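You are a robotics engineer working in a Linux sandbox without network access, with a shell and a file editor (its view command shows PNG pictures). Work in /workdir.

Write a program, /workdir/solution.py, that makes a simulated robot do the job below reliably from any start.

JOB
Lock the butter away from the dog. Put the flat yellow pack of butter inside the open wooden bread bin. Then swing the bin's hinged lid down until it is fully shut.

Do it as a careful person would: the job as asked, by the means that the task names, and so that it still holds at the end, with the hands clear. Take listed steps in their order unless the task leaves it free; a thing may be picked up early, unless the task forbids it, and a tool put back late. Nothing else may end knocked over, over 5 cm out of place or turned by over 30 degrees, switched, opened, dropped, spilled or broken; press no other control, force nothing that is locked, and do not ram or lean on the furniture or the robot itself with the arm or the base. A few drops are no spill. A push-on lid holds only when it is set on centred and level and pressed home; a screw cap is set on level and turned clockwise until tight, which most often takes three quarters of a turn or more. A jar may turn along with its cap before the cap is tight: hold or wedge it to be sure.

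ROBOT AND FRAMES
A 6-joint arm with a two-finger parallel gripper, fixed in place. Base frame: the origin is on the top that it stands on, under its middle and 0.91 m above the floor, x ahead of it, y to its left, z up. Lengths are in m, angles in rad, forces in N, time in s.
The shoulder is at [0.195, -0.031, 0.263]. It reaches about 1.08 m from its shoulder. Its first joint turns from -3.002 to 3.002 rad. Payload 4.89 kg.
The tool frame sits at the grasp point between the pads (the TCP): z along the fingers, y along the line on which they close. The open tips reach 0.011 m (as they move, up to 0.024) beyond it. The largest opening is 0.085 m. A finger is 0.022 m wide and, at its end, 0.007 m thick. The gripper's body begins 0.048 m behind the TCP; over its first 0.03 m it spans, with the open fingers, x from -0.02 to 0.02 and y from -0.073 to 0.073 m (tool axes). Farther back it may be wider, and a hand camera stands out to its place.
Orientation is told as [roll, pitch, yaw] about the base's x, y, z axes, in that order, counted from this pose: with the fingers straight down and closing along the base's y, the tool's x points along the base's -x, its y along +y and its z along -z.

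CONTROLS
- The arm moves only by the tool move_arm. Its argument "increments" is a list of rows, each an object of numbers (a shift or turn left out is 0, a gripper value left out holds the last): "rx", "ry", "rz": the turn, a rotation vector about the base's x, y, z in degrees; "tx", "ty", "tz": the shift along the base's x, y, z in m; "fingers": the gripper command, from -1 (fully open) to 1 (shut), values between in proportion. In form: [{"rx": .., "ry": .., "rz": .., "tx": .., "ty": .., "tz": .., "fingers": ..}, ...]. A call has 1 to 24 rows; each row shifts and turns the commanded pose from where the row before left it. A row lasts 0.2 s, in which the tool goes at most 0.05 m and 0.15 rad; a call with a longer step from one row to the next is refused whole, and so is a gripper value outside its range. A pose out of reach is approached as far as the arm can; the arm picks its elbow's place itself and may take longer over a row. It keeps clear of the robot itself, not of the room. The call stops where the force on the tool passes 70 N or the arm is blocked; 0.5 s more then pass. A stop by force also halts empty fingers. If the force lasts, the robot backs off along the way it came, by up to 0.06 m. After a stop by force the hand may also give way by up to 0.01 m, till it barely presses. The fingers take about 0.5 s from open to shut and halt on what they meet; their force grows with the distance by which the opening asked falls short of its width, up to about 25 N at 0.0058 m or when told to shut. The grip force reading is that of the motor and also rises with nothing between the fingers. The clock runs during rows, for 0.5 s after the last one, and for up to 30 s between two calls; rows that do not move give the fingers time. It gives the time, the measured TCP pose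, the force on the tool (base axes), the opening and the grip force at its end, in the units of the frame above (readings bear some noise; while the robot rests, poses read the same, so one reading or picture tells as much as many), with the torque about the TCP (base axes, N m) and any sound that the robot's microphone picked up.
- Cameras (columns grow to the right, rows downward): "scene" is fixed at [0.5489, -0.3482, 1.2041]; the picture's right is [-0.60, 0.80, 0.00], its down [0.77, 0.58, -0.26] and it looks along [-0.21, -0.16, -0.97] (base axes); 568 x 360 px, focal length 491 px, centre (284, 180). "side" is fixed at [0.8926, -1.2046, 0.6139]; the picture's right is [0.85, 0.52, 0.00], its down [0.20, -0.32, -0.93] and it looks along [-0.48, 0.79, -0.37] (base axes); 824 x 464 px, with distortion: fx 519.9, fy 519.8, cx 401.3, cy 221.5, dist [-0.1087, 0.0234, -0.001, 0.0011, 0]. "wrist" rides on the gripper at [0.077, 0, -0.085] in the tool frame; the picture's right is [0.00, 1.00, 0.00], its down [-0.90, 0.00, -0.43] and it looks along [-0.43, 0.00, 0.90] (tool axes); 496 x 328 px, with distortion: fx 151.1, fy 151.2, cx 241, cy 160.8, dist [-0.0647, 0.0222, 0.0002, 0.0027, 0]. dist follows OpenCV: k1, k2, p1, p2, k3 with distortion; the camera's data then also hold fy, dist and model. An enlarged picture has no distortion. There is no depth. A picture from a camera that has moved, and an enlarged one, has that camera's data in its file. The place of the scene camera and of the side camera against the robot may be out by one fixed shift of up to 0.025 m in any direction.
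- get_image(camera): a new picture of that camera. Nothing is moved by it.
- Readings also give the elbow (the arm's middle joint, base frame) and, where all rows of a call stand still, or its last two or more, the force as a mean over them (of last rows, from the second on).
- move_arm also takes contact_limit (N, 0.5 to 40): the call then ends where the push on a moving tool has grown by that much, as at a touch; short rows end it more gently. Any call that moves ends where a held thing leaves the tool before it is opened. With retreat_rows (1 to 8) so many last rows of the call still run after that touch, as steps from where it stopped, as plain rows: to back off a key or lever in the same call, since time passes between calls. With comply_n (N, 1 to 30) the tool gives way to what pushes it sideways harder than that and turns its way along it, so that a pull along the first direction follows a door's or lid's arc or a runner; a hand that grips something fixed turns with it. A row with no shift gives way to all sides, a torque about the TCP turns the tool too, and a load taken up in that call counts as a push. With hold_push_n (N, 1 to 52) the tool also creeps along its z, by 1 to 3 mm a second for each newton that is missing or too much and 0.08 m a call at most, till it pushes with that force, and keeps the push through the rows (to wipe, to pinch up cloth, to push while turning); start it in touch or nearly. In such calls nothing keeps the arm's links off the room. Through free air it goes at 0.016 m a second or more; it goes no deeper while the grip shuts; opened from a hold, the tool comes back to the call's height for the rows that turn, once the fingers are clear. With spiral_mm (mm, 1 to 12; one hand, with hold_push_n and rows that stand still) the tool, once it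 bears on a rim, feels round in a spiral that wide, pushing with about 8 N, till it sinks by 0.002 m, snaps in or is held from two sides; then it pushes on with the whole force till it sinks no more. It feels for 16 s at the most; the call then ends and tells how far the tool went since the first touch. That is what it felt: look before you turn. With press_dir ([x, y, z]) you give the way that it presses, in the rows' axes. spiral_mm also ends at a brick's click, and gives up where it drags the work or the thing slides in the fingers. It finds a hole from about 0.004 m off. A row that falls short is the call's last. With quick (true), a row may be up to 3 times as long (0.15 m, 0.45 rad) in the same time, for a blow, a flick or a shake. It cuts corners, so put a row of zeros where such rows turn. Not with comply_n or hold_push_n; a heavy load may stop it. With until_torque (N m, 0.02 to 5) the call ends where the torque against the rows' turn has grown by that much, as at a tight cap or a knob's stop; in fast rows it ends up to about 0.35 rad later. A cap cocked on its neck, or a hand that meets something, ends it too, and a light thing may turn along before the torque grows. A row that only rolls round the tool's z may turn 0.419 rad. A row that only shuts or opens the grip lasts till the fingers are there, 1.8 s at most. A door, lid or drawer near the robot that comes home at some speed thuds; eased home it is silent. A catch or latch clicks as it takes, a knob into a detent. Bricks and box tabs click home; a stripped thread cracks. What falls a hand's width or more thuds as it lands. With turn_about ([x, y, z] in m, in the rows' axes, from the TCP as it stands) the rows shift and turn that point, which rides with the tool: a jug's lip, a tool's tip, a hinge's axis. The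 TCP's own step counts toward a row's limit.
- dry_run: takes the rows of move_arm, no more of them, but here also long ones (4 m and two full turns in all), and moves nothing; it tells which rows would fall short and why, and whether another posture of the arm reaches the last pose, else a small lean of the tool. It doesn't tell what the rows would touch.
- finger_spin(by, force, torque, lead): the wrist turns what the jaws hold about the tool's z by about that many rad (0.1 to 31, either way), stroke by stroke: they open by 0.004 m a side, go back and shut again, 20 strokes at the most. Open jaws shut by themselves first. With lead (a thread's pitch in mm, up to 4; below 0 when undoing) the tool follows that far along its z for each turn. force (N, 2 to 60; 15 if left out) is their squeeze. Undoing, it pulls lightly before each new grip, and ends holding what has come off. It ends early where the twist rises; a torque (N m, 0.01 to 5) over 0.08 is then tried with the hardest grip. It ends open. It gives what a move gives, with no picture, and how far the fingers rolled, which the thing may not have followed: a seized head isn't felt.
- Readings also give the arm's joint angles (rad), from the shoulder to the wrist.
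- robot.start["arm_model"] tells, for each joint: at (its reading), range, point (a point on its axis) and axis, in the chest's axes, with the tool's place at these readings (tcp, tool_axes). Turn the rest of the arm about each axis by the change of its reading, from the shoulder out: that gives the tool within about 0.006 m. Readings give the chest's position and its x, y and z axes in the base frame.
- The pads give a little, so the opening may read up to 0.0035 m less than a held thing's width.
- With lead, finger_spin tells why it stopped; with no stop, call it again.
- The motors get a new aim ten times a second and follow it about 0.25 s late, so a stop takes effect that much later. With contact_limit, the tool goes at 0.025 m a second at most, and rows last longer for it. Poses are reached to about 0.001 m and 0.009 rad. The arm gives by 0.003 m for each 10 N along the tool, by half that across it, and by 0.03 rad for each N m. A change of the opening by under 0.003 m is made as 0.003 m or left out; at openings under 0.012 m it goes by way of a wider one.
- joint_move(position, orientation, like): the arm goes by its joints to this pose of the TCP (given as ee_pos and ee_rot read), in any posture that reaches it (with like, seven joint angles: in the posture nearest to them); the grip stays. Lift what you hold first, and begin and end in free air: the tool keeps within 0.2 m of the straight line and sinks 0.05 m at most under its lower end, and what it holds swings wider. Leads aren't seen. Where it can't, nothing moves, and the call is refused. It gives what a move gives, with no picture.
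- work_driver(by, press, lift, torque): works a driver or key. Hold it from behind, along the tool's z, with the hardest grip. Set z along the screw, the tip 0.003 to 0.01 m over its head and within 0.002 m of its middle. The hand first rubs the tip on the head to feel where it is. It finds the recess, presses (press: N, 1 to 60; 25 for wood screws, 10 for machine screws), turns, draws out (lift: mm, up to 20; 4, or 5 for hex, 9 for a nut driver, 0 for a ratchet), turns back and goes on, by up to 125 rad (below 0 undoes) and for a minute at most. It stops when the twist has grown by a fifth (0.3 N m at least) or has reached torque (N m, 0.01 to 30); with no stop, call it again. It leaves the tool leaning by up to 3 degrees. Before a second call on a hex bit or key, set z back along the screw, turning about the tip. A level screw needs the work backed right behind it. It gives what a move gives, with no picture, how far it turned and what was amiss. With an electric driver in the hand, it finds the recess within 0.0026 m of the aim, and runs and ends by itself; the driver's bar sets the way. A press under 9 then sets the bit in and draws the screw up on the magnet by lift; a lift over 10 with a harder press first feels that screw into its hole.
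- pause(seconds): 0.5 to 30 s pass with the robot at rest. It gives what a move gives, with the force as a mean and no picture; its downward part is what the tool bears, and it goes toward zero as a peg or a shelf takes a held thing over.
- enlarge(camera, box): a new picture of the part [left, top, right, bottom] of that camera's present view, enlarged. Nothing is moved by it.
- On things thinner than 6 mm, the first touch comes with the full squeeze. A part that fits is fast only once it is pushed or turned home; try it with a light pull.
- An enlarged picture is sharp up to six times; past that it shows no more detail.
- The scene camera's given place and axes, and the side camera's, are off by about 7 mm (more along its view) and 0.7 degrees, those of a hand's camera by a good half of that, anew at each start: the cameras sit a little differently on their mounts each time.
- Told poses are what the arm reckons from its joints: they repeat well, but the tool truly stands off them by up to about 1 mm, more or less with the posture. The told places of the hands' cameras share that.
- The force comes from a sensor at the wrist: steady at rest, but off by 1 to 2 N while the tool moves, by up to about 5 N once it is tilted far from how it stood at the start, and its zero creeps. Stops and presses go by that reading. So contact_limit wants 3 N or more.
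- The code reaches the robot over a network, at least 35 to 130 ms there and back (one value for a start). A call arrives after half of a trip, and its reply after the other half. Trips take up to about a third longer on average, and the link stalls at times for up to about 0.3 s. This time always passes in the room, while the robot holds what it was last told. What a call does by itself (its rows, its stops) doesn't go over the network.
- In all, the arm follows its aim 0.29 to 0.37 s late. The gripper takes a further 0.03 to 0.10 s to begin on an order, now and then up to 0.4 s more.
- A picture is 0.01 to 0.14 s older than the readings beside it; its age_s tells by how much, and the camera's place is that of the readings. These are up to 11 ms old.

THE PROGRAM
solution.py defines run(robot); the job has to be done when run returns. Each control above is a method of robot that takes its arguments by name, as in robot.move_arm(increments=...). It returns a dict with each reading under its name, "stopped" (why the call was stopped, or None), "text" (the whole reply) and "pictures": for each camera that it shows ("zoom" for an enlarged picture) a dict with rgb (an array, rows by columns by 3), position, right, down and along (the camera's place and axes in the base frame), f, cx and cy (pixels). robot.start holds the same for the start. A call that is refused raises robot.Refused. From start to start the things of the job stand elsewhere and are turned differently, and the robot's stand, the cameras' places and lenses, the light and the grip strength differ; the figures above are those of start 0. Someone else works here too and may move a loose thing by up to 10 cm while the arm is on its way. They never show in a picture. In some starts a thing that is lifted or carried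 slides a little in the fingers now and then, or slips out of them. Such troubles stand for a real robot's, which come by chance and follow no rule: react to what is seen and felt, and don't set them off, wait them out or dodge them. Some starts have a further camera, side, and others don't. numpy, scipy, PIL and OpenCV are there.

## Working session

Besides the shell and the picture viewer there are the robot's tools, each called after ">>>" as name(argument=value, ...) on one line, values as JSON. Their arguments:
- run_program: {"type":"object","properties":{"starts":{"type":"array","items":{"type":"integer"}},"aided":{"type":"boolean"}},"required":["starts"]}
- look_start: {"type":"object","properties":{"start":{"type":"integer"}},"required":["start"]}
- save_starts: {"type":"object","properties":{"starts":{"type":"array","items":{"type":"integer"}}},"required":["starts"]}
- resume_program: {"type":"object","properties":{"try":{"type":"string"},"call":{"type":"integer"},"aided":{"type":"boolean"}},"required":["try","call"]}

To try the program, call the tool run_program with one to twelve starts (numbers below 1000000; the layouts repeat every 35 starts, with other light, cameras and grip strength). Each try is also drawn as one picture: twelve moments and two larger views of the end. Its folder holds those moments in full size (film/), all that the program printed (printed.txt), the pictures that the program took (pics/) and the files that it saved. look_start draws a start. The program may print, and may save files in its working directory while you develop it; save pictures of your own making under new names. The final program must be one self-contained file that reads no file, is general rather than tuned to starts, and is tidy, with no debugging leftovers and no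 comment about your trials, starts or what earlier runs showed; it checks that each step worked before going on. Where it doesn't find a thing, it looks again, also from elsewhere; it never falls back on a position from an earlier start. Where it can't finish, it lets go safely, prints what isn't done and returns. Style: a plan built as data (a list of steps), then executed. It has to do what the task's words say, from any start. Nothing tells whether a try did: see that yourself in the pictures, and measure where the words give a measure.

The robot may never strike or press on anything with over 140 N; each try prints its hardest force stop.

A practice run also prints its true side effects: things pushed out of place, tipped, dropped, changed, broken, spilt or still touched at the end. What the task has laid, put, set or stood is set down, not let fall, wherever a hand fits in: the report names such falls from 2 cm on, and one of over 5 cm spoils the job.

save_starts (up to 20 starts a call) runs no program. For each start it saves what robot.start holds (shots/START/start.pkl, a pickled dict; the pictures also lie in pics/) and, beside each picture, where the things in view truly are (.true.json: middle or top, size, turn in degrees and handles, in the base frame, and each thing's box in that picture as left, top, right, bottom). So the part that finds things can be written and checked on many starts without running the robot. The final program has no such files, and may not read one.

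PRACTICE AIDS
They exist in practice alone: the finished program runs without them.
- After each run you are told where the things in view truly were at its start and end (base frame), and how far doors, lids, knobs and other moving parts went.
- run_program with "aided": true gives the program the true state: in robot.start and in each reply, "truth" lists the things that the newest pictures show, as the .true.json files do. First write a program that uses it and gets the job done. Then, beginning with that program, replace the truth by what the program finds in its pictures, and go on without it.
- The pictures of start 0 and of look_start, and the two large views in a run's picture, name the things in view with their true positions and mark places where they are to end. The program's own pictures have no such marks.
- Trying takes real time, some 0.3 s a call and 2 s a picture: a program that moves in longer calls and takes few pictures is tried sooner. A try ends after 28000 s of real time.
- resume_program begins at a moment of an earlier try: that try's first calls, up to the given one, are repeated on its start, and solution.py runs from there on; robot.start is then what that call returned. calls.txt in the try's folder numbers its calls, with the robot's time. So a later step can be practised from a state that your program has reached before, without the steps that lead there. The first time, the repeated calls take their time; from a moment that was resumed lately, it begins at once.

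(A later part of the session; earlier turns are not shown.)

```bash
cd /workdir; ls; ls runs | tail -20; cat runs/044_start34/log.txt | head -150
```

```text
dev
pics
runs
shots
solution.py
start0
view
042_start7002
042_start7003
042_start7004
042_start7006
042_start7007
042_start7009
042_start7010
042_start7011
042_start7013
042_start7015
042_start7017
043_start44
043_start7009
043_start93
044_start12
044_start17
044_start2
044_start20
044_start34
044_start8
PRINT camera error [-12.0, -12.0, 10.0, 0.8, 0.8, 0.0]
1 views_for_bin picture scene
  SEE bin 0.6519 0.6165 yaw 45.3 match 0.93 lid 80.0 ERR -2.6 -15.1 0.3
2 measure_bin move_ 11 t 3.5 [0.5394, 0.5168, 0.4195] [-0.0, -0.3, 0.79] F [0.2, -0.9, -0.3] w 0.085 B [0.281, 0.153, 0.023] -53.0 tilt 0 lid 80.0
3 measure_bin picture wrist
  SEE bin 0.6582 0.6279 yaw 44.2 match 0.93 lid 77.2 ERR 10.2 -11.4 -0.8
4 places_for_pack picture scene
  SEE pack 0.2948 0.1319 yaw 127.1 match 0.93 h 0.045 foot 0.0 ERR -25.1 1.7 0.1
5 find_pack move_ 8 t 6.2 [0.4607, 0.2929, 0.4206] [0.0, 0.5, 0.77] F [1.7, 0.9, -0.5] w 0.085 B [0.281, 0.153, 0.023] -53.0 tilt 0 lid 80.0
6 find_pack picture wrist
  SEE pack 0.2958 0.1376 yaw 126.1 match 0.93 h 0.065 foot 0.0 ERR -21.2 -2.9 -0.9
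7 best_grasp would fall short: row 6, 7 (row 6: the arm would meet the robot's body; short by 0.032 m and 0.0 rad; no clear
8 best_grasp would fall short: row 6, 7 (row 6: the arm would meet the robot's body; short by 0.029 m and 0.0 rad; no clear
9 best_drag would fall short: row 3, 4, 5, 6, 7, 8 (row 3: the arm would meet the robot's body; short by 0.048 m and 0.14 
11 line_up move_ 21 t 11.6 [0.3002, 0.1339, 0.1601] [0.0, -0.5, 2.34] F [0.1, -0.4, -1.8] w 0.085 B [0.281, 0.153, 0.023] -53.0 tilt 0 lid 80.0
12 line_up picture wrist
  SEE pack 0.2887 0.1635 yaw 125.5 match 0.83 h 0.045 foot 0.0 ERR 4.1 -12.3 -1.5
13 best_grasp would fall short: row 4, 5 (row 4: the arm would meet the robot's body; short by 0.016 m and 0.0 rad; no clear
14 best_grasp would fall short: row 3, 4, 5, 6, 7, 8, 9 (row 3: the arm would meet the robot's body; short by 0.01 m and 0.4
15 best_drag would fall short: row 3, 4, 5, 6, 7, 8 (row 3: the arm would meet the robot's body; short by 0.017 m and 0.768
17 line_up move_ 3 t 13.3 [0.2937, 0.1578, 0.1414] [0.0, -0.5, 2.34] F [0.3, -1.1, -1.3] w 0.085 B [0.281, 0.153, 0.023] -53.0 tilt 0 lid 80.0
18 line_up picture wrist
  SEE pack 0.2896 0.1654 yaw 124.2 match 0.81 h 0.045 foot 0.0 ERR 5.5 -14.1 -2.8
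19 best_grasp would fall short: row 4, 5 (row 4: the arm would meet the robot's body; short by 0.004 m and 0.0 rad; no clear
20 best_grasp would fall short: row 3, 4, 5, 6, 7, 8, 9 (row 3: the arm would meet the robot's body; short by 0.009 m and 0.
21 best_drag would fall short: row 2, 3, 4, 5, 6, 7, 8 (row 2: the arm would meet the robot's body; short by 0.001 m and 0.
23 make_room move_ 3 t 15.1 [0.2951, 0.1602, 0.1412] [0.0, -0.5, 2.34] F [0.1, -1.3, -1.5] w 0.085 B [0.281, 0.153, 0.023] -53.0 tilt 0 lid 80.0
24 make_room move_ 3 t 17.2 [0.2951, 0.1602, 0.1412] [0.0, -0.5, 2.34] F [0.3, -1.1, -1.4] w 0.0 B [0.281, 0.153, 0.023] -53.0 tilt 0 lid 80.0
25 make_room move_ 24 t 22.7 [0.2948, 0.1601, 0.0715] [0.0, -0.5, 2.34] F [0.0, -1.3, -1.2] w 0.0 B [0.238, 0.181, 0.023] -54.0 tilt 0 lid 80.0
26 make_room move_ 3 t 23.7 [0.2951, 0.16, 0.0712] [0.0, -0.5, 2.34] F [-0.3, -1.1, -0.1] w 0.0 B [0.238, 0.181, 0.022] -54.0 tilt 0 lid 80.0 stopped in row 2: the force on the tool changed by as much as was asked
27 make_room move_ 1 t 24.6 [0.2951, 0.16, 0.0711] [0.0, -0.5, 2.34] F [-1.8, -0.7, 6.7] w 0.0 B [0.238, 0.181, 0.022] -54.0 tilt 0 lid 80.0
28 make_room move_ 24 t 29.8 [0.3863, 0.249, 0.0262] [0.0, -0.5, 2.34] F [0.2, -1.6, 1.9] w 0.0 B [0.243, 0.185, 0.023] -53.0 tilt 0 lid 80.0 stops so far: 1, the hardest at 70 N stopped in row 23: the force on the tool passed its limit at 70 N (the readings are from after the stop)
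PRINT Could not make room to grip the pack: stopped in row 23: the force on the tool passed its limit at 70 N (the readings are from after the stop).
29 free_hand pause 0 t 30.8 [0.3864, 0.249, 0.0263] [0.0, -0.5, 2.34] F [0.2, -1.1, -1.1] w 0.0 B [0.243, 0.185, 0.023] -53.0 tilt 0 lid 80.0 stops so far: 1, the hardest at 70 N
30 free_hand move_ 2 t 32.0 [0.3864, 0.2487, 0.0963] [0.0, -0.5, 2.34] F [0.2, 0.0, -1.3] w 0.0 B [0.243, 0.185, 0.023] -53.0 tilt 0 lid 80.0 stops so far: 1, the hardest at 70 N
31 free_hand move_ 3 t 33.9 [0.3864, 0.2487, 0.0962] [0.0, -0.5, 2.34] F [0.3, -0.1, -1.2] w 0.085 B [0.243, 0.185, 0.023] -53.0 tilt 0 lid 80.0 stops so far: 1, the hardest at 70 N
32 measure_bin move_ 16 t 37.8 [0.5433, 0.5312, 0.4191] [0.0, -0.3, 0.77] F [0.8, -0.7, -0.7] w 0.085 B [0.243, 0.185, 0.023] -53.0 tilt 0 lid 80.0 stops so far: 1, the hardest at 70 N
33 measure_bin picture wrist
  SEE bin 0.6576 0.6277 yaw 43.8 match 0.92 lid 76.7 ERR 9.6 -11.0 -1.2
34 places_for_pack picture scene
  SEE pack 0.2556 0.1632 yaw 127.8 match 0.93 h 0.045 foot 0.0 ERR -25.0 3.4 0.8
35 find_pack move_ 8 t 40.6 [0.4327, 0.3333, 0.4208] [0.0, 0.53, 0.77] F [0.9, 0.5, -0.9] w 0.085 B [0.243, 0.185, 0.023] -53.0 tilt 0 lid 80.0 stops so far: 1, the hardest at 70 N
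36 find_pack picture wrist
  SEE pack 0.2546 0.1683 yaw 126.9 match 0.83 h 0.045 foot 0.0 ERR -20.3 0.8 -0.1
37 best_grasp would fall short: row 4, 5, 6, 7 (row 4: the arm would meet the robot's body; short by 0.01 m and 0.035 rad; a
38 best_grasp would fall short: row 4, 5, 6, 7 (row 4: the arm would meet the robot's body; short by 0.01 m and 0.035 rad; a
39 best_drag would fall short: row 3, 4, 5, 6, 7 (row 3: the arm would meet the robot's body; short by 0.067 m and 0.175 ra
41 line_up move_ 21 t 46.0 [0.2595, 0.1624, 0.1415] [0.0, -0.5, 2.33] F [0.6, 0.0, -1.1] w 0.085 B [0.243, 0.185, 0.023] -53.0 tilt 0 lid 80.0 stops so far: 1, the hardest at 70 N
42 line_up picture wrist
  SEE pack 0.2506 0.1938 yaw 125.5 match 0.81 h 0.045 foot 0.0 ERR 2.8 -11.3 -1.5
43 best_grasp would fall short: row 4, 5 (row 4: the arm would meet the robot's body; short by 0.053 m and 0.0 rad; no clear
44 best_grasp would fall short: row 2, 3, 4, 5, 6, 7, 8, 9 (row 2: the arm would meet the robot's body; short by 0.003 m and
45 best_drag would fall short: row 2, 3, 4, 5, 6, 7, 8 (row 2: the arm would meet the robot's body; short by 0.005 m and 0.
47 line_up move_ 3 t 47.7 [0.2559, 0.1882, 0.1405] [-0.0, -0.5, 2.34] F [0.3, -1.2, -1.5] w 0.085 B [0.243, 0.185, 0.023] -53.0 tilt 0 lid 80.0 stops so far: 1, the hardest at 70 N
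48 line_up picture wrist
  SEE pack 0.2508 0.1978 yaw 124.7 match 0.81 h 0.045 foot 0.0 ERR 6.1 -13.7 -2.3
49 best_grasp would fall short: row 4, 5 (row 4: the arm would meet the robot's body; short by 0.038 m and 0.0 rad; no clear
50 best_grasp would fall short: row 2, 3, 4, 5, 6, 7, 8, 9 (row 2: the arm would meet the robot's body; short by 0.002 m and
51 best_drag would fall short: row 2, 3, 4, 5, 6, 7, 8 (row 2: the arm would meet the robot's body; short by 0.002 m and 0.
53 make_room move_ 3 t 49.6 [0.2556, 0.1928, 0.1416] [-0.0, -0.5, 2.34] F [0.0, -1.4, -1.7] w 0.085 B [0.243, 0.185, 0.023] -53.0 tilt 0 lid 80.0 stops so far: 1, the hardest at 70 N
54 make_room move_ 3 t 51.4 [0.2556, 0.1929, 0.1415] [0.0, -0.5, 2.34] F [0.5, -0.7, -1.7] w 0.0 B [0.243, 0.185, 0.023] -53.0 tilt 0 lid 80.0 stops so far: 1, the hardest at 70 N
55 make_room move_ 24 t 56.9 [0.2558, 0.1933, 0.072] [0.0, -0.5, 2.34] F [0.0, 0.0, -0.9] w 0.0 B [0.243, 0.185, 0.023] -53.0 tilt 0 rel [21 15 44] lid 80.0 stops so far: 1, the hardest at 70 N
56 make_room move_ 3 t 57.9 [0.256, 0.1931, 0.0709] [0.0, -0.5, 2.34] F [0.5, 0.0, -1.0] w 0.0 B [0.243, 0.185, 0.022] -53.0 tilt 0 rel [21 15 44] lid 80.0 stops so far: 1, the hardest at 70 N stopped in row 2: the force on the tool changed by as much as was asked
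57 make_room move_ 1 t 58.8 [0.256, 0.193, 0.0709] [0.0, -0.5, 2.34] F [-1.4, 0.3, 6.5] w 0.0 B [0.243, 0.185, 0.022] -53.0 tilt 0 rel [21 15 44] lid 80.0 stops so far: 1, the hardest at 70 N
58 make_room move_ 24 t 64.4 [0.3595, 0.2905, 0.071] [0.0, -0.5, 2.34] F [-0.7, -2.8, 6.3] w 0.0 B [0.335, 0.277, 0.022] -60.0 tilt 0 rel [17 27 47] lid 80.0 stops so far: 1, the hardest at 70 N
59 make_room move_ 15 t 68.1 [0.4232, 0.353, 0.0434] [0.0, -0.5, 2.34] F [0.4, -0.3, -1.1] w 0.0 B [0.341, 0.287, 0.023] -60.0 tilt 0 lid 80.0 stops so far: 1, the hardest at 70 N
PRINT Could not make room to grip the pack: the arm fell short of its goal.
60 free_hand pause 0 t 69.2 [0.4231, 0.3529, 0.0433] [0.0, -0.5, 2.34] F [0.5, -0.2, -1.1] w 0.0 B [0.341, 0.287, 0.023] -60.0 tilt 0 lid 80.0 stops so far: 1, the hardest at 70 N
61 free_hand move_ 2 t 70.4 [0.4234, 0.3527, 0.1133] [0.0, -0.5, 2.34] F [0.3, -0.4, -0.7] w 0.0 B [0.341, 0.287, 0.023] -60.0 tilt 0 lid 80.0 stops so far: 1, the hardest at 70 N
62 free_hand move_ 3 t 72.3 [0.4234, 0.3527, 0.1133] [0.0, -0.5, 2.34] F [0.3, -0.5, -1.0] w 0.085 B [0.341, 0.287, 0.023] -60.0 tilt 0 lid 80.0 stops so far: 1, the hardest at 70 N
63 measure_bin move_ 17 t 76.4 [0.543, 0.5309, 0.4202] [-0.0, -0.3, 0.77] F [0.1, -1.2, -0.3] w 0.085 B [0.341, 0.287, 0.023] -60.0 tilt 0 lid 80.0 stops so far: 1, the hardest at 70 N
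64 measure_bin picture wrist
  SEE bin 0.6570 0.6275 yaw 44.1 match 0.92 lid 76.8 ERR 9.0 -10.8 -0.9
65 places_for_pack picture scene
  SEE pack 0.3539 0.2675 yaw 120.7 match 0.94 h 0.045 foot 0.0 ERR -23.4 -1.1 0.7
66 find_pack move_ 8 t 79.2 [0.428, 0.3391, 0.42] [-0.0, 0.24, 0.77] F [0.8, -0.1, -0.7] w 0.085 B [0.341, 0.287, 0.023] -60.0 tilt 0 lid 80.0 stops so far: 1, the hardest at 70 N
67 find_pack picture wrist
  SEE pack 0.3541 0.2712 yaw 119.9 match 0.93 h 0.045 foot 0.0 ERR -20.3 -3.5 -0.1
69 line_up move_ 14 t 83.0 [0.3535, 0.2705, 0.0956] [0.0, 0.0, 2.09] F [0.6, -0.5, -0.1] w 0.085 B [0.341, 0.287, 0.023] -60.0 tilt 0 lid 80.0 stops so far: 1, the hardest at 70 N
70 line_up picture wrist
  SEE pack 0.3562 0.2887 yaw 122.7 match 0.76 h 0.045 foot 0.0 ERR -6.8 -13.7 2.7
72 line_up move_ 3 t 84.5 [0.3565, 0.2883, 0.0945] [0.0, -0.0, 2.14] F [0.8, -0.5, -0.6] w 0.085 B [0.341, 0.287, 0.023] -60.0 tilt 0 lid 80.0 stops so far: 1, the hardest at 70 N
73 line_up picture wrist
  SEE pack 0.3524 0.2890 yaw 122.1 match 0.79 h 0.045 foot 0.0 ERR -4.4 -10.7 2.1
76 straddle move_ 3 t 86.1 [0.3522, 0.2892, 0.0953] [0.0, 0.0, 2.13] F [0.5, -0.6, -0.2] w 0.085 B [0.341, 0.287, 0.023] -60.0 tilt 0 lid 80.0 stops so far: 1, the hardest at 70 N
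77 straddle move_ 2 t 88.7 [0.3519, 0.2889, 0.0545] [0.01, 0.0, 2.13] F [1.7, 0.9, 1.7] w 0.0854 B [0.341, 0.287, 0.023] -60.0 tilt 0 rel [-4 10 32] lid 80.0 stops so far: 1, the hardest at 70 N stopped in row 2: the force on the tool changed by as much as was asked
78 straddle move_ 4 t 90.3 [0.3463, 0.2849, 0.0949] [-0.01, -0.0, 2.13] F [0.7, 0.0, -0.8] w 0.085 B [0.341, 0.287, 0.023] -60.0 tilt 0 lid 80.0 stops so far: 1, the hardest at 70 N
79 straddle picture wrist
  SEE pack 0.3562 0.2924 yaw 120.7 match 0.75 h 0.045 foot 0.0 ERR -3.1 -15.9 0.7
80 straddle move_ 2 t 94.0 [0.3458, 0.2847, 0.0248] [0.0, -0.01, 2.13] F [0.6, -0.5, -0.2] w 0.085 B [0.341, 0.287, 0.023] -60.0 tilt 0 rel [-4  3  2] lid 80.0 stops so far: 1, the hardest at 70 N
81 grip move_ 3 t 95.5 [0.3457, 0.2847, 0.025] [0.0, -0.0, 2.13] F [0.2, 0.1, -1.1] w 0.0655 B [0.343, 0.289, 0.023] -59.0 tilt 0 rel [-5  0  2] lid 80.0 stops so far: 1, the hardest at 70 N
82 see_held picture wrist
  SEE held along -2.7 aside -12.7 below 24.3
83 lift move_ 4 t 97.1 [0.3452, 0.2847, 0.0953] [0.0, -0.0, 2.13] F [0.8, 0.3, -2.8] w 0.0655 B [0.343, 0.289, 0.092] -59.0 tilt 0 rel [-5  0  3] lid 80.0 stops so far: 1, the hardest at 70 N
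84 see_held picture wrist
  SEE held along -2.8 aside -0.1 below 25.0
85 carry move_ 12 t 100.5 [0.4644, 0.4103, 0.1853] [0.0, 0.0, 0.77] F [0.9, -0.6, -3.0] w 0.0651 B [0.468, 0.413, 0.183] -137.0 tilt 0 rel [-4 -1  2] lid 80.0 stops so far: 1, the hardest at 70 N
86 see_held picture wrist
  SEE held along -2.5 aside -1.2 below 23.2
87 put_in move_ 9 t 103.1 [0.6436, 0.5834, 0.1859] [0.06, -0.0, 0.76] F [0.8, -0.9, -3.6] w 0.0651 B [0.647, 0.587, 0.183] -137.0 tilt 3 rel [-5  0  3] lid 80.0 stops so far: 1, the hardest at 70 N
88 see_held picture wrist
  SEE held along -1.4 aside -1.4 below 23.3
89 put_in move_ 2 t 106.3 [0.6478, 0.6014, 0.1314] [0.06, -0.0, 0.77] F [0.5, 0.5, -2.8] w 0.0651 B [0.651, 0.605, 0.129] -137.0 tilt 3 rel [-5  0  2] lid 80.0 stops so far: 1, the hardest at 70 N
90 put_in move_ 2 t 109.6 [0.6413, 0.6258, 0.0707] [0.06, -0.0, 0.77] F [0.2, 0.4, -2.6] w 0.0651 B [0.644, 0.629, 0.068] -137.0 tilt 3 rel [-4  0  3] lid 80.0 stops so far: 1, the hardest at 70 N
91 set_down pause 0 t 110.7 [0.6413, 0.6258, 0.0709] [0.06, -0.0, 0.77] F [0.4, 0.6, -2.6] w 0.0651 B [0.644, 0.629, 0.068] -137.0 tilt 3 rel [-4  0  3] lid 80.0 stops so far: 1, the hardest at 70 N
92 set_down move_ 23 t 116.0 [0.6412, 0.626, 0.0594] [0.06, -0.0, 0.77] F [1.0, 0.2, -2.6] w 0.0651 B [0.644, 0.629, 0.057] -137.0 tilt 3 rel [-4  0  2] lid 80.0 stops so far: 1, the hardest at 70 N
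93 set_down pause 0 t 117.1 [0.6412, 0.626, 0.0595] [0.06, -0.0, 0.77] F [0.8, 0.3, -2.6] w 0.0651 B [0.644, 0.629, 0.057] -137.0 tilt 3 rel [-4  0  3] lid 80.0 stops so far: 1, the hardest at 70 N
94 set_down move_ 23 t 122.2 [0.6414, 0.6261, 0.0506] [0.06, 0.0, 0.77] F [-0.2, -0.1, -1.7] w 0.0651 B [0.645, 0.629, 0.048] -137.0 tilt 3 rel [-5 -1  3] lid 80.0 stops so far: 1, the hardest at 70 N stopped in row 23: the force on the tool changed by as much as was asked
95 set_down move_ 3 t 123.8 [0.6414, 0.6261, 0.0505] [0.06, 0.0, 0.77] F [0.3, 0.3, -1.2] w 0.0784 B [0.643, 0.63, 0.047] -137.0 tilt 1 rel [-4  1  4] lid 80.0 stops so far: 1, the hardest at 70 N
96 back_out move_ 22 t 128.9 [0.4647, 0.41, 0.1857] [0.0, -0.0, 0.77] F [0.8, 0.3, -0.4] w 0.0784 B [0.643, 0.63, 0.047] -137.0 tilt 1 lid 80.0 stops so far: 1, the hardest at 70 N
97 set_down move_ 3 t 130.4 [0.4645, 0.4103, 0.1859] [0.0, 0.0, 0.77] F [0.8, 0.4, -0.7] w 0.085 B [0.643, 0.63, 0.047] -137.0 tilt 1 lid 80.0 stops so far: 1, the hardest at 70 N
98 sees_pack_in_bin move_ 10 t 133.2 [0.533, 0.5394, 0.4194] [-0.0, -0.29, 0.77] F [0.5, -0.1, -0.2] w 0.085 B [0.643, 0.63, 0.047] -137.0 tilt 1 lid 80.0 stops so far: 1, the hardest at 70 N
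99 sees_pack_in_bin picture wrist
  SEE pack 0.6565 0.6360 yaw 42.8 match 0.79 h 0.045 foot 0.025 ERR 13.9 -4.8 -0.2
100 measure_bin move_ 3 t 134.6 [0.5339, 0.5394, 0.4203] [0.0, -0.31, 0.77] F [0.2, -0.4, -0.4] w 0.085 B [0.643, 0.63, 0.047] -137.0 tilt 1 lid 80.0 stops so far: 1, the hardest at 70 N
101 measure_bin picture wrist
  SEE bin 0.6464 0.6372 yaw 44.7 match 0.90 lid 76.1 ERR 8.1 3.4 -0.3
102 swing_lid move_ 3 t 136.8 [0.5339, 0.5394, 0.4203] [0.0, -0.31, 0.77] F [0.2, -0.6, -0.6] w 0.0 B [0.643, 0.63, 0.047] -137.0 tilt 1 lid 80.0 stops so far: 1, the hardest at 70 N
103 swing_lid move_ 7 t 138.9 [0.4782, 0.6268, 0.3465] [-0.25, -0.5, 0.78] F [0.4, -0.9, -0.2] w 0.0 B [0.643, 0.63, 0.047] -137.0 tilt 1 lid 80.0 stops so far: 1, the hardest at 70 N
104 swing_lid move_ 12 t 150.2 [0.6054, 0.4981, 0.181] [-0.25, -0.5, 0.78] F [0.0, -0.1, -0.1] w 0.0 B [0.643, 0.63, 0.047] -137.0 tilt 1 lid 3.6 stops so far: 1, the hardest at 70 N
105 swing_lid move_ 20 t 154.1 [0.6056, 0.498, 0.1696] [-0.25, -0.5, 0.78] F [0.7, -1.0, 0.7] w 0.0 B [0.643, 0.63, 0.047] -137.0 tilt 1 lid -0.0 stops so far: 1, the hardest at 70 N stopped in row 17: the force on the tool changed by as much as was asked
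106 swing_lid move_ 2 t 155.3 [0.6051, 0.4975, 0.2397] [-0.25, -0.5, 0.78] F [-0.1, -1.0, -0.9] w 0.0 B [0.643, 0.63, 0.047] -137.0 tilt 1 lid -0.0 stops so far: 1, the hardest at 70 N
107 swing_lid move_ 3 t 157.2 [0.6052, 0.4975, 0.2397] [-0.25, -0.5, 0.78] F [0.0, -0.9, -0.7] w 0.085 B [0.643, 0.63, 0.047] -137.0 tilt 1 lid -0.0 stops so far: 1, the hardest at 70 N
108 measure_bin move_ 7 t 159.3 [0.5327, 0.5393, 0.4199] [0.0, -0.3, 0.78] F [0.4, -0.7, -1.7] w 0.085 B [0.643, 0.63, 0.047] -137.0 tilt 1 lid -0.0 stops so far: 1, the hardest at 70 N
109 measure_bin picture wrist
  SEE bin 0.6540 0.6309 yaw 44.6 match 0.91 lid 0.0 ERR 9.2 -6.4 -0.4
PRINT Done: the butter is in the bread bin and the lid is shut.
```

```bash
cd /workdir/dev; cat p3_job.py
```

```text
# ------------------------------------------------------------------------------------- the job

LOOKOUT = 0.42          # height of the TCP for looking round; it clears the open lid
NEAREST = 0.50          # a hand that high and nearer to the first joint swings the elbow back
FARTHEST = 0.70         # and one much farther from it is out of reach
HOVER = 0.07            # height over the grasp for the last look at the pack
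GRIP_DEPTH = 0.020      # how far under the pack's top the TCP grips
MARGIN = 0.025          # gap that free moves keep from the bin
TIGHT_MARGIN = 0.010    # gap that guarded moves keep from it
BACK_STRIP = 0.20       # from this v on, the counter is left to the things along the wall
GATE = (-0.29, -0.035)  # u and v beside the bin, from where the hand reaches in
OFF_LID = 0.06          # roll that keeps the wrist off the overhanging lid
LID_RADIUS = 0.185      # how far from the hinge the fingertips push the lid


class Job:
    """What is known of the things, and the steps that PLAN is made of."""

    def __init__(self, robot):
        self.arm = Arm(robot)
        self.bin = self.pack = None
        self.gripped = None     # the pack as it was seen in the fingers before the lift
        self.slide = 0.0        # how far it has slid in them since
        self.blocked = []       # places where the fingers did not get down beside it
        self.way_out = []
        self.lifted = self.stowed = self.shut = False

    # Places and ways

    @property
    def side(self):
        """1 if the bin's u points away from the robot, else -1."""
        return 1 if self.bin.local(np.zeros(3))[0] < 0 else -1

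    def at_bin(self, u, v, z, pitch=0.0, roll=0.0):
        """A pose in the bin's axes, with u counted away from the robot."""
        yaw = self.bin.yaw + (0.0 if self.side > 0 else np.pi)
        return pose(self.bin.point(self.side * u, v, z), yaw, pitch, self.side * roll)

    def u_and_v(self, position):
        return self.bin.local(position[:3])[:2] * [self.side, 1]

    def carrying(self, u, v, underside, roll=0.0):
        """The pose that holds the pack with its underside at a given height."""
        return self.at_bin(u, v, underside + self.pack.size[2] - GRIP_DEPTH + self.slide, roll=roll)

    def at_lid(self, radius, above, angle):
        """The pose with the shut fingertips over a point of the lid, well aside of its knob."""
        place = on_lid(radius, above + TIP_RADIUS, angle)
        return by_tips(self.at_bin(-0.12, *place, pitch=-0.5, roll=-0.25))

    def has_room(self, *path):
        """Whether the hand stays off the bin and the back strip on this path, and reaches it."""
        strip = Box(self.bin.point(0, BACK_STRIP + 0.1, 0), self.bin.axes, np.array([1, 0.1, 0.3]))
        return (clearance(samples(path), [*self.bin.boxes(), strip]) > TIGHT_MARGIN
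                and self.arm.reaches(*self.route(path[0]), *path[1:]))

    def route(self, goal):
        """Up, across and down to the goal, no higher than the bin requires."""
        here, goal = self.arm.tool, self.arm.unwound(goal)
        balls = LOADED_HAND if self.gripped else HAND
        for level in np.arange(0.0, LOOKOUT + 0.01, 0.02):
            ends = [at_height(tool, max(tool[2], level)) for tool in (here, goal)]
            if clearance(ends + samples(ends), self.bin.boxes(), balls) > MARGIN:
                break
        return [*ends, goal]

    def travel(self, goal):
        self.arm.go(*self.route(goal), speed=0.15 if self.gripped else 0.2)

    def reach_in(self, goal, **options):
        self.way_out.append(self.arm.tool)
        self.arm.go(goal, **options)

    def back_out(self):
        way, self.way_out = self.way_out[::-1], []
        if way:
            self.arm.go(*way, speed=0.1)

    # Finding things

    def views_for_bin(self):
        """The fixed cameras, then all cameras with the hand out where the scene camera faces."""
        arm = self.arm
        for camera in arm.fixed_cameras:
            yield arm.view(camera)
        scene = arm.view("scene")
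        aim = scene.on_level(scene.middle, 0.0)[:2] - arm.pivot
        for distance in (NEAREST + 0.05, FARTHEST):
            place = arm.pivot + distance * aim / np.linalg.norm(aim)
            arm.go(pose([*place, LOOKOUT + 0.06], np.arctan2(aim[1], aim[0]), pitch=-0.2))
            yield arm.view("wrist", OPEN_HAND)
            for camera in arm.fixed_cameras:
                yield arm.view(camera)

    def find_bin(self):
        for view in self.views_for_bin():
            found = view.find_bin()
            if found:
                self.bin = found
                return
        raise Trouble("the bread bin is nowhere to be seen")

    def looks_at_bin(self):
        """Views from the hand: first from over the lid, where only the counter lies behind it."""
        for u, v, pitch in ((-0.15, 0.01, -0.3), (-0.28, 0.0, -0.55), (-0.12, -0.05, -0.3)):
            self.travel(self.at_bin(u, v, LOOKOUT, pitch))
            yield self.arm.view("wrist", OPEN_HAND)

    def measure_bin(self):
        for view in self.looks_at_bin():
            found = view.find_bin(self.bin, 0.72) or view.find_bin(None, 0.72)
            if found:
                before, self.bin = self.bin, found
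                if np.hypot(found.x - before.x, found.y - before.y) < 0.06:
                    return
        raise Trouble("the hand's camera does not show the bin where it was seen")

    def plausible(self, pack):
        """Whether something bears a pack there; yellow things along the wall do not count."""
        beyond = self.bin.beyond_walls(pack.centre)
        borne = {0.0: beyond > 0, BREAD_TOP: beyond < 0, BIN_RIM: abs(beyond) < 0.04}[pack.foot]
        return borne and self.u_and_v(pack.centre)[1] < BACK_STRIP

    def loose_pack(self, view, least_match):
        """The pack if the view shows it outside the bin, else None."""
        pack = view.find_pack(least_match, self.plausible)
        return pack if pack and pack.foot != BREAD_TOP else None

    def sees_pack_in_bin(self):
        """A low match will do here, as half of the pack's side is a white label."""
        packs = (view.find_pack(0.33, self.plausible) for view in self.looks_at_bin())
        return any(pack and pack.foot == BREAD_TOP for pack in packs)

    def places_for_pack(self):
        """u and v of where the fixed cameras show the pack, then of all the free counter."""
        for camera in self.arm.fixed_cameras:
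            pack = self.loose_pack(self.arm.view(camera), 0.4)
            if pack:
                yield self.u_and_v(pack.centre)
        yield from ((-0.2, -0.05), (-0.55, -0.05), (-0.25, -0.22), (0.0, -0.22))

    def find_pack(self):
        """Look for the pack outside the bin and, if it may have slipped in, there as well."""
        for u, v in self.places_for_pack():
            distance = np.linalg.norm(self.at_bin(u, v, 0.0)[:2] - self.arm.pivot)
            stand_off = np.clip(distance, NEAREST, FARTHEST) - distance
            self.travel(self.at_bin(u + stand_off, v, LOOKOUT, np.arctan2(stand_off, LOOKOUT)))
            pack = self.loose_pack(self.arm.view("wrist", OPEN_HAND), 0.5)
            if pack:
                self.pack = pack
                return
        self.stowed = self.lifted and self.sees_pack_in_bin()
        if not self.stowed:
            raise Trouble("the pack of butter is nowhere to be seen")

    # Moving the pack

    def best_grasp(self):
        """An upright grasp across the lying pack, with the least turn; None if none has room."""
        pack = self.pack
        blocked = any(np.linalg.norm(pack.centre - place) < 0.025 for place in self.blocked)
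        if blocked or pack.size == PACK_ON_END:
            return None
        position = [pack.x, pack.y, pack.foot + pack.size[2] - GRIP_DEPTH]
        grasps = [self.arm.unwound(pose(position, pack.yaw + flip)) for flip in (0.0, np.pi)]
        grasps.sort(key=lambda grasp: abs(grasp[5] - self.arm.tool[5]))
        return next((grasp for grasp in grasps if self.has_room(raised(grasp, HOVER), grasp)), None)

    def best_drag(self):
        """Poses for the fingertips on the pack's top, and with the pack drawn along the counter."""
        u, v = self.u_and_v(self.pack.centre)
        goal = (-0.44 if u > -0.4 else -0.36, min(v, 0.0), PACK_FLAT[2] + TIP_RADIUS)
        twists = np.radians([0, 90, -90, 45, -45])
        for off_bin, pitch, twist in itertools.product((0.0, 0.01), (-0.5, 0.5), twists):
            places = (u - off_bin, v, self.pack.size[2] + TIP_RADIUS), goal
            ends = [self.at_bin(*place, pitch) + [0, 0, 0, 0, 0, twist] for place in places]
            start, end = (by_tips(self.arm.unwound(tool)) for tool in ends)
            if abs(end[5] - start[5]) < 0.1 and self.has_room(raised(start, HOVER), start, end):
                return start, end
        raise Trouble("the hand cannot get at the pack")

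    def pack_is_there(self):
        """Look down at the pack again; tells whether it lies where it was last seen."""
        found = self.loose_pack(self.arm.view("wrist", OPEN_HAND), 0.5)
        if found is None:
            raise Trouble("the pack is no longer under the hand")
        before, self.pack = self.pack, found
        return np.linalg.norm(found.centre - before.centre) < 0.006

    def line_up(self):
        """Hover over the pack till it is seen at the place that the hand was sent to."""
        for _ in range(6):
            grasp = self.best_grasp()
            self.travel(raised(self.best_drag()[0] if grasp is None else grasp, HOVER))
            if self.pack_is_there():
                return
        raise Trouble("the pack does not keep still")

    def make_room(self):
        """Draw a pack that cannot be gripped into the open, with the shut fingertips on its top."""
        if self.best_grasp() is not None:
            return
        arm = self.arm
        start, end = self.best_drag()
        self.travel(raised(start, HOVER))
        arm.set_opening(0.0)
        if not arm.move(at_height(start, end[2] - 0.008), speed=0.015, contact_limit=4):
            raise Trouble("the pack is no longer under the hand")
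        if PACK_FLAT[2] + arm.tool[2] - end[2] > BIN_RIM - 0.008:
            raise Trouble("the fingertips have met the bin")
        for goal in (arm.tool, at_height(end, arm.tool[2])):
            arm.go(goal, speed=0.03, hold_push_n=9, press_dir=[0, 0, -1])
        arm.go(raised(arm.tool, HOVER))
        arm.set_opening(FULLY_OPEN)
        self.find_pack()
        self.line_up()

    def straddle(self):
        """Lower the open fingers beside the pack; if one lands on its top, try a little aside."""
        grasp = self.best_grasp()
        if grasp is None:
            raise Trouble("there is no room to grip the pack where it now lies")
        for aside in (0.0, 0.008, -0.008):
            goal = grasp + [*(aside * tool_axes(grasp)[:, 1]), 0, 0, 0]
            self.travel(raised(goal, HOVER))
            if aside and not self.pack_is_there():
                raise Trouble("the pack has moved")
            if not self.arm.move(goal, contact_limit=6):
                return
        self.blocked.append(self.pack.centre)
        raise Trouble("the fingers do not get down beside the pack")

    def grip(self):
        """Grip the pack, and grip anew if its width shows that it lies otherwise than it seemed."""
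        self.straddle()
        self.arm.set_opening(0.0)
        if self.felt_size() not in (self.pack.size, None):
            self.pack = replace(self.pack, size=self.felt_size())
            self.arm.set_opening(FULLY_OPEN)
            self.straddle()
            self.arm.set_opening(0.0)
        self.gripped, self.slide = self.see_held(), 0.0
        self.correct_camera(self.gripped.aside)

    def correct_camera(self, aside):
        """The fingers centre the pack, so what it seems to be aside is the camera's own error."""
        self.arm.camera_shift -= aside
        x, y, _ = self.bin.point(0, -self.side * aside, 0)
        self.bin = replace(self.bin, x=x, y=y)

    def felt_size(self):
        """The way of lying that the opening speaks for; None if it fits neither."""
        return next((size for size in (PACK_FLAT, PACK_ON_SIDE)
                     if abs(self.arm.opening - size[1]) < 0.007), None)

    def fingers_full(self):
        return self.felt_size() == self.pack.size

    def see_held(self):
        """Feel and see that the pack sits squarely in the fingers."""
        if not self.fingers_full():
            raise Trouble("the fingers do not hold the pack")
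        tool, size = self.arm.tool, self.pack.size
        guess = HeldPack(tool[:3], tool_axes(tool), size, below=size[2] / 2 - GRIP_DEPTH)
        seen = self.arm.view("wrist", PALM).find_held(guess)
        if seen is None or abs(seen.along) > 0.03:
            raise Trouble("the pack sits askew in the fingers")
        return seen

    def measure_slide(self):
        self.slide = min(abs(self.see_held().below - self.gripped.below), 0.03)

    def check_hold(self):
        self.measure_slide()
        if self.slide > 0.022:
            raise Trouble("the pack has slid too far out of the fingers")

    def lift(self):
        self.lifted = True
        self.arm.go(raised(self.arm.tool, HOVER), speed=0.1)
        self.check_hold()

    def carry(self):
        self.travel(self.carrying(*GATE, BIN_RIM + 0.03))
        self.check_hold()

    def put_in(self):
        """In over the near end, in front of the lid's overhang, and down onto the bread."""
        if self.bin.lid < np.radians(68):
            raise Trouble("the lid is not open far enough")
        self.reach_in(self.carrying(-0.04, GATE[1], BIN_RIM + 0.03, OFF_LID), speed=0.15)
        self.measure_slide()
        self.reach_in(self.carrying(-0.025, -0.025, BIN_RIM - 0.025, OFF_LID), contact_limit=6)
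        self.reach_in(self.carrying(-0.012, -0.003, BREAD_TOP + 0.02, OFF_LID), contact_limit=6)
        self.set_down()

    def set_down(self):
        """Creep down till the pack's weight is borne, let go and draw the hand back."""
        arm = self.arm
        self.way_out.append(arm.tool)
        hanging = arm.rest()[2]
        for _ in range(5):
            touched = arm.move(raised(arm.tool, -0.0115), speed=0.0025, contact_limit=3)
            if touched or arm.rest()[2] - hanging > 1.8:
                break
        else:
            raise Trouble("nothing bears the pack")
        arm.set_opening(self.pack.size[1] + 0.013)
        self.gripped = None
        self.back_out()
        arm.set_opening(FULLY_OPEN)

    def check_stowed(self):
        self.stowed = self.sees_pack_in_bin()
        if not self.stowed:
            raise Trouble("the pack is not seen lying in the bin")

    # Shutting the lid

    def swing_lid(self):
        """Push the lid down along its arc with the fingertips, and feel that it lies on the rim."""
        arm, angle = self.arm, self.bin.lid
        arm.set_opening(0.0)
        arm.go(self.at_lid(LID_RADIUS + 0.085, 0.03, max(angle, LID_OPEN)),
               self.at_lid(LID_RADIUS, 0.03, angle), speed=0.15)
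        arm.go(*(self.at_lid(LID_RADIUS, 0.0, step) for step in np.linspace(angle, 0.06, 12)),
               contact_limit=15)
        home = self.at_lid(LID_RADIUS, 0.0, 0.0)
        touched = arm.move(raised(home, -0.008), speed=0.005, contact_limit=5)
        if not touched or abs(arm.tool[2] - home[2]) > 0.004:
            raise Trouble("the lid does not rest on the rim")
        self.bin = replace(self.bin, lid=0.0)
        arm.go(raised(arm.tool, HOVER))
        arm.set_opening(FULLY_OPEN)

    def check_shut(self):
        self.measure_bin()
        self.shut = self.bin.lid < 0.15
        if not self.shut:
            raise Trouble("the lid still stands open")

    # After a trouble

    def free_hand(self):
        """Leave the bin, set a held pack down on the counter, rise and open the fingers."""
        arm = self.arm
        self.back_out()
        arm.rest()
        if self.gripped and self.fingers_full():
            spare = GATE[0] - 0.07, GATE[1]
            self.travel(self.carrying(*spare, BIN_RIM))
            arm.move(self.carrying(*spare, 0.02), contact_limit=6)
            self.set_down()
        self.gripped = None
        if arm.opening > 0.02:
            arm.set_opening(FULLY_OPEN)
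        if arm.tool[2] < LOOKOUT - HOVER:
            arm.go(raised(arm.tool, HOVER))
        arm.set_opening(FULLY_OPEN)

    def recover(self):
        for _ in range(3):
            try:
                self.free_hand()
                return
            except (Trouble, self.arm.robot.Refused) as trouble:
                print(f"Could not free the hand: {trouble}.")


@dataclass
class Step:
    name: str
    action: Callable[[Job], None]
    back_to: str            # the step from which the work is taken up after a trouble
    tries: int = 3
    fetching: bool = False  # left out once the pack lies in the bin


PLAN = [
    Step("find the bin", Job.find_bin, "find the bin", tries=2),
    Step("measure the bin", Job.measure_bin, "find the bin"),
    Step("find the pack", Job.find_pack, "measure the bin"),
    Step("line up over the pack", Job.line_up, "measure the bin", 8, fetching=True),
    Step("make room to grip the pack", Job.make_room, "measure the bin", 6, fetching=True),
    Step("grip the pack", Job.grip, "measure the bin", 6, fetching=True),
    Step("lift the pack", Job.lift, "find the pack", 20, fetching=True),
    Step("carry the pack to the bin", Job.carry, "measure the bin", 15, fetching=True),
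    Step("lay the pack into the bin", Job.put_in, "measure the bin", 8, fetching=True),
    Step("see that the pack is in", Job.check_stowed, "measure the bin", fetching=True),
    Step("measure the lid", Job.measure_bin, "measure the lid"),
    Step("swing the lid down", Job.swing_lid, "measure the lid"),
    Step("see that the lid is shut", Job.check_shut, "measure the lid"),
]


def run(robot):
    job = Job(robot)
    names = [step.name for step in PLAN]
    failures = dict.fromkeys(names, 0)
    index = 0
    while index < len(PLAN):
        step = PLAN[index]
        try:
            if not (step.fetching and job.stowed):
                step.action(job)
            index += 1
        except (Trouble, robot.Refused) as trouble:
            print(f"Could not {step.name}: {trouble}.")
            job.recover()
            failures[step.name] += 1
            if failures[step.name] >= step.tries:
                break
            index = names.index(step.back_to)
    if job.stowed and job.shut:
        print("Done: the butter is in the bread bin and the lid is shut.")
    elif job.stowed:
        print("Not done: the butter is in the bread bin, but the lid is not seen to be shut.")
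    else:
        print("Not done: the butter is not in the bread bin, and the lid is not shut.")
```

```bash
cd /workdir/dev; cat p2_move.py; cat mk.sh; ls
```

```text
# -------------------------------------------------------------------------------------- moving

FULLY_OPEN = 0.085
FINGERS_DOWN = np.diag([-1.0, 1.0, -1.0])       # the tool's axes at zero roll, pitch and yaw

# The open hand as balls in the tool's frame: x, y, z and radius.
HAND = np.array(
    [(x, side * y, z, 0.0) for x in (-0.012, 0.012) for side in (-1, 1)
     for y, z in ((0.051, 0.012), (0.055, -0.015))]
    + [(x, side * y, z, 0.0) for x in (-0.02, 0.0, 0.02) for side in (-1, 1)
       for y, z in ((0.066, -0.032), (0.073, -0.048), (0.073, -0.078))]
    + [(0.083, 0.0, -0.097, 0.022), (-0.035, 0.0, -0.09, 0.024)]
    + [(0.0, 0.0, z, 0.043) for z in np.arange(-0.09, -0.28, -0.03)])
LOADED_HAND = np.vstack([HAND, (0.0, 0.0, 0.005, 0.07)])
TIP_REACH, TIP_RADIUS = 0.015, 0.013            # the shut fingertips as one ball beyond the TCP


class Trouble(Exception):
    """A step did not work."""


def pose(position, yaw, pitch=0.0, roll=0.0):
    """A pose of the tool: x, y, z, roll, pitch and yaw."""
    return np.array([*position, roll, pitch, yaw], float)


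def tool_axes(tool):
    return turn("xyz", tool[3:]) @ FINGERS_DOWN


def raised(tool, height):
    return tool + [0, 0, height, 0, 0, 0]


def at_height(tool, z):
    return raised(tool, z - tool[2])


def by_tips(tool):
    """The pose that has the shut fingertips where this one has the TCP."""
    return np.append(tool[:3] - TIP_REACH * tool_axes(tool)[:, 2], tool[3:])


def samples(path, shift=0.02, twist=0.1):
    """Evenly spaced poses along a path, its first pose left out."""
    poses = []
    for start, end in zip(path, path[1:]):
        change = end - start
        count = max(np.linalg.norm(change[:3]) / shift, np.abs(change[3:]).sum() / twist, 1)
        poses.extend(np.linspace(start, end, int(np.ceil(count - 1e-6)) + 1)[1:])
    return poses


def clearance(poses, boxes, balls=HAND):
    """The least gap between the boxes and the hand at any of the poses."""
    centres = np.array([tool[:3] + balls[:, :3] @ tool_axes(tool).T for tool in poses])
    return min((box.distance(centres) - balls[:, 3]).min() for box in boxes)


class Arm:
    """The robot's controls in terms of whole poses, with its latest readings."""

    def __init__(self, robot):
        self.robot = robot
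        self.state = robot.start
        pictures = robot.start["pictures"]
        self.casts = {camera: colour_cast(picture) for camera, picture in pictures.items()}
        self.fixed_cameras = sorted(set(pictures) - {"wrist"})
        self.camera_shift = 0.0     # how far to its right the hand's camera truly sits
        model = robot.start["arm_model"]
        self.pivot = np.array(model["point"][0][:2])
        self.side_offset = np.dot(np.subtract(model["tcp"], model["point"][0]), model["axis"][1])

    @property
    def tool(self):
        """The measured pose, its yaw counted through as the wrist is wound."""
        joints = self.state["joint angles"]
        wound = joints[0] - joints[-1]
        roll, pitch, yaw = self.state["ee_rot"]
        return pose(self.state["ee_pos"], wound + wrap(yaw - wound), pitch, roll)

    @property
    def opening(self):
        return self.state["grip_width"]

    def heading(self, position):
        """The first joint's angle with the hand upright over a position."""
        x, y = position[:2] - self.pivot
        return np.arctan2(y, x) - np.arcsin(min(self.side_offset / np.hypot(x, y), 1.0))

    def unwound(self, tool):
        """The same pose, with the yaw that keeps the last joint within its range."""
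        heading = self.heading(tool)
        return np.append(tool[:5], heading + wrap(tool[5] - heading))

    def rows(self, path, shift, twist):
        poses = [self.tool] + samples([self.tool, *map(self.unwound, path)], shift, twist)
        rows = []
        for start, end in zip(poses, poses[1:]):
            rotation = Rotation.from_matrix(tool_axes(end) @ tool_axes(start).T)
            values = map(float, [*(end - start)[:3], *rotation.as_rotvec(degrees=True)])
            rows.append(dict(zip(("tx", "ty", "tz", "rx", "ry", "rz"), values)))
        return rows

    def reaches(self, *path):
        """Whether the arm can follow the path, with room to spare towards its own body."""
        inward = self.pivot - path[-1][:2]
        spare = path[-1] + [*(0.015 * inward / np.linalg.norm(inward)), 0, 0, 0, 0]
        reply = self.robot.dry_run(increments=self.rows([*path, spare], 0.2, 0.8))
        return "fall short" not in reply["text"]

    def move(self, *path, speed=0.2, **options):
        """Go through the poses; tells why the robot stopped early, or None."""
        rows = self.rows(path, 0.2 * speed, 0.14)
        for first in range(0, len(rows), 24):
            self.state = self.robot.move_arm(increments=rows[first:first + 24], **options)
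            if self.state["stopped"]:
                return self.state["stopped"].split(";")[0]
        if np.linalg.norm(self.tool[:3] - path[-1][:3]) > 0.01:
            return "the arm fell short of its goal"
        return None

    def go(self, *path, **options):
        stopped = self.move(*path, **options)
        if stopped:
            raise Trouble(stopped)

    def set_opening(self, width):
        fingers = float(np.clip(1 - 2 * width / FULLY_OPEN, -1, 1))
        self.state = self.robot.move_arm(increments=[{"fingers": fingers}, {}, {}])

    def rest(self):
        """Keep still for a moment; tells the force on the tool."""
        self.state = self.robot.pause(seconds=0.5)
        return np.array(self.state["contact_force"])

    def view(self, camera, hidden=None):
        picture = self.robot.get_image(camera=camera)["pictures"][camera]
        view = View(picture, self.casts[camera], hidden)
        if camera == "wrist":
            view.origin += self.camera_shift * view.axes[0]
        return view
#!/bin/bash
cd /workdir/dev
if [ "$1" = final ]; then cat p1_see.py p2_move.py p3_job.py > ../solution.py
else cat p1_see.py p2_move.py p3_job.py spy.py $1 > ../solution.py; fi
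python -c "import ast;ast.parse(open('../solution.py').read())"
base.py
binset.py
col.py
common.py
ev.py
ev2.py
ev3.py
evalbin.pkl
evalbin.py
evalempty.py
evalfp.py
evalheld.py
evalpack.pkl
evalpack.py
fing.py
light.py
margins.py
mk.sh
old
ov.py
p1_see.py
p2_move.py
p3_job.py
packset.py
pv.py
queue.txt
scat.py
sheet.py
show.py
showp.py
spy.py
summ.py
t_cal.py
t_clear.py
t_cons.py
t_fp.py
t_held.py
t_held2.py
t_held3.py
t_held4.py
t_held5.py
t_png.py
t_rim.py
t_scene.py
t_side.py
t_side2.py
t_vis.py
x1.py
x2.py
x_cam.py
x_drag.py
x_img.py
x_inbin.py
x_rim.py
x_views.py
```

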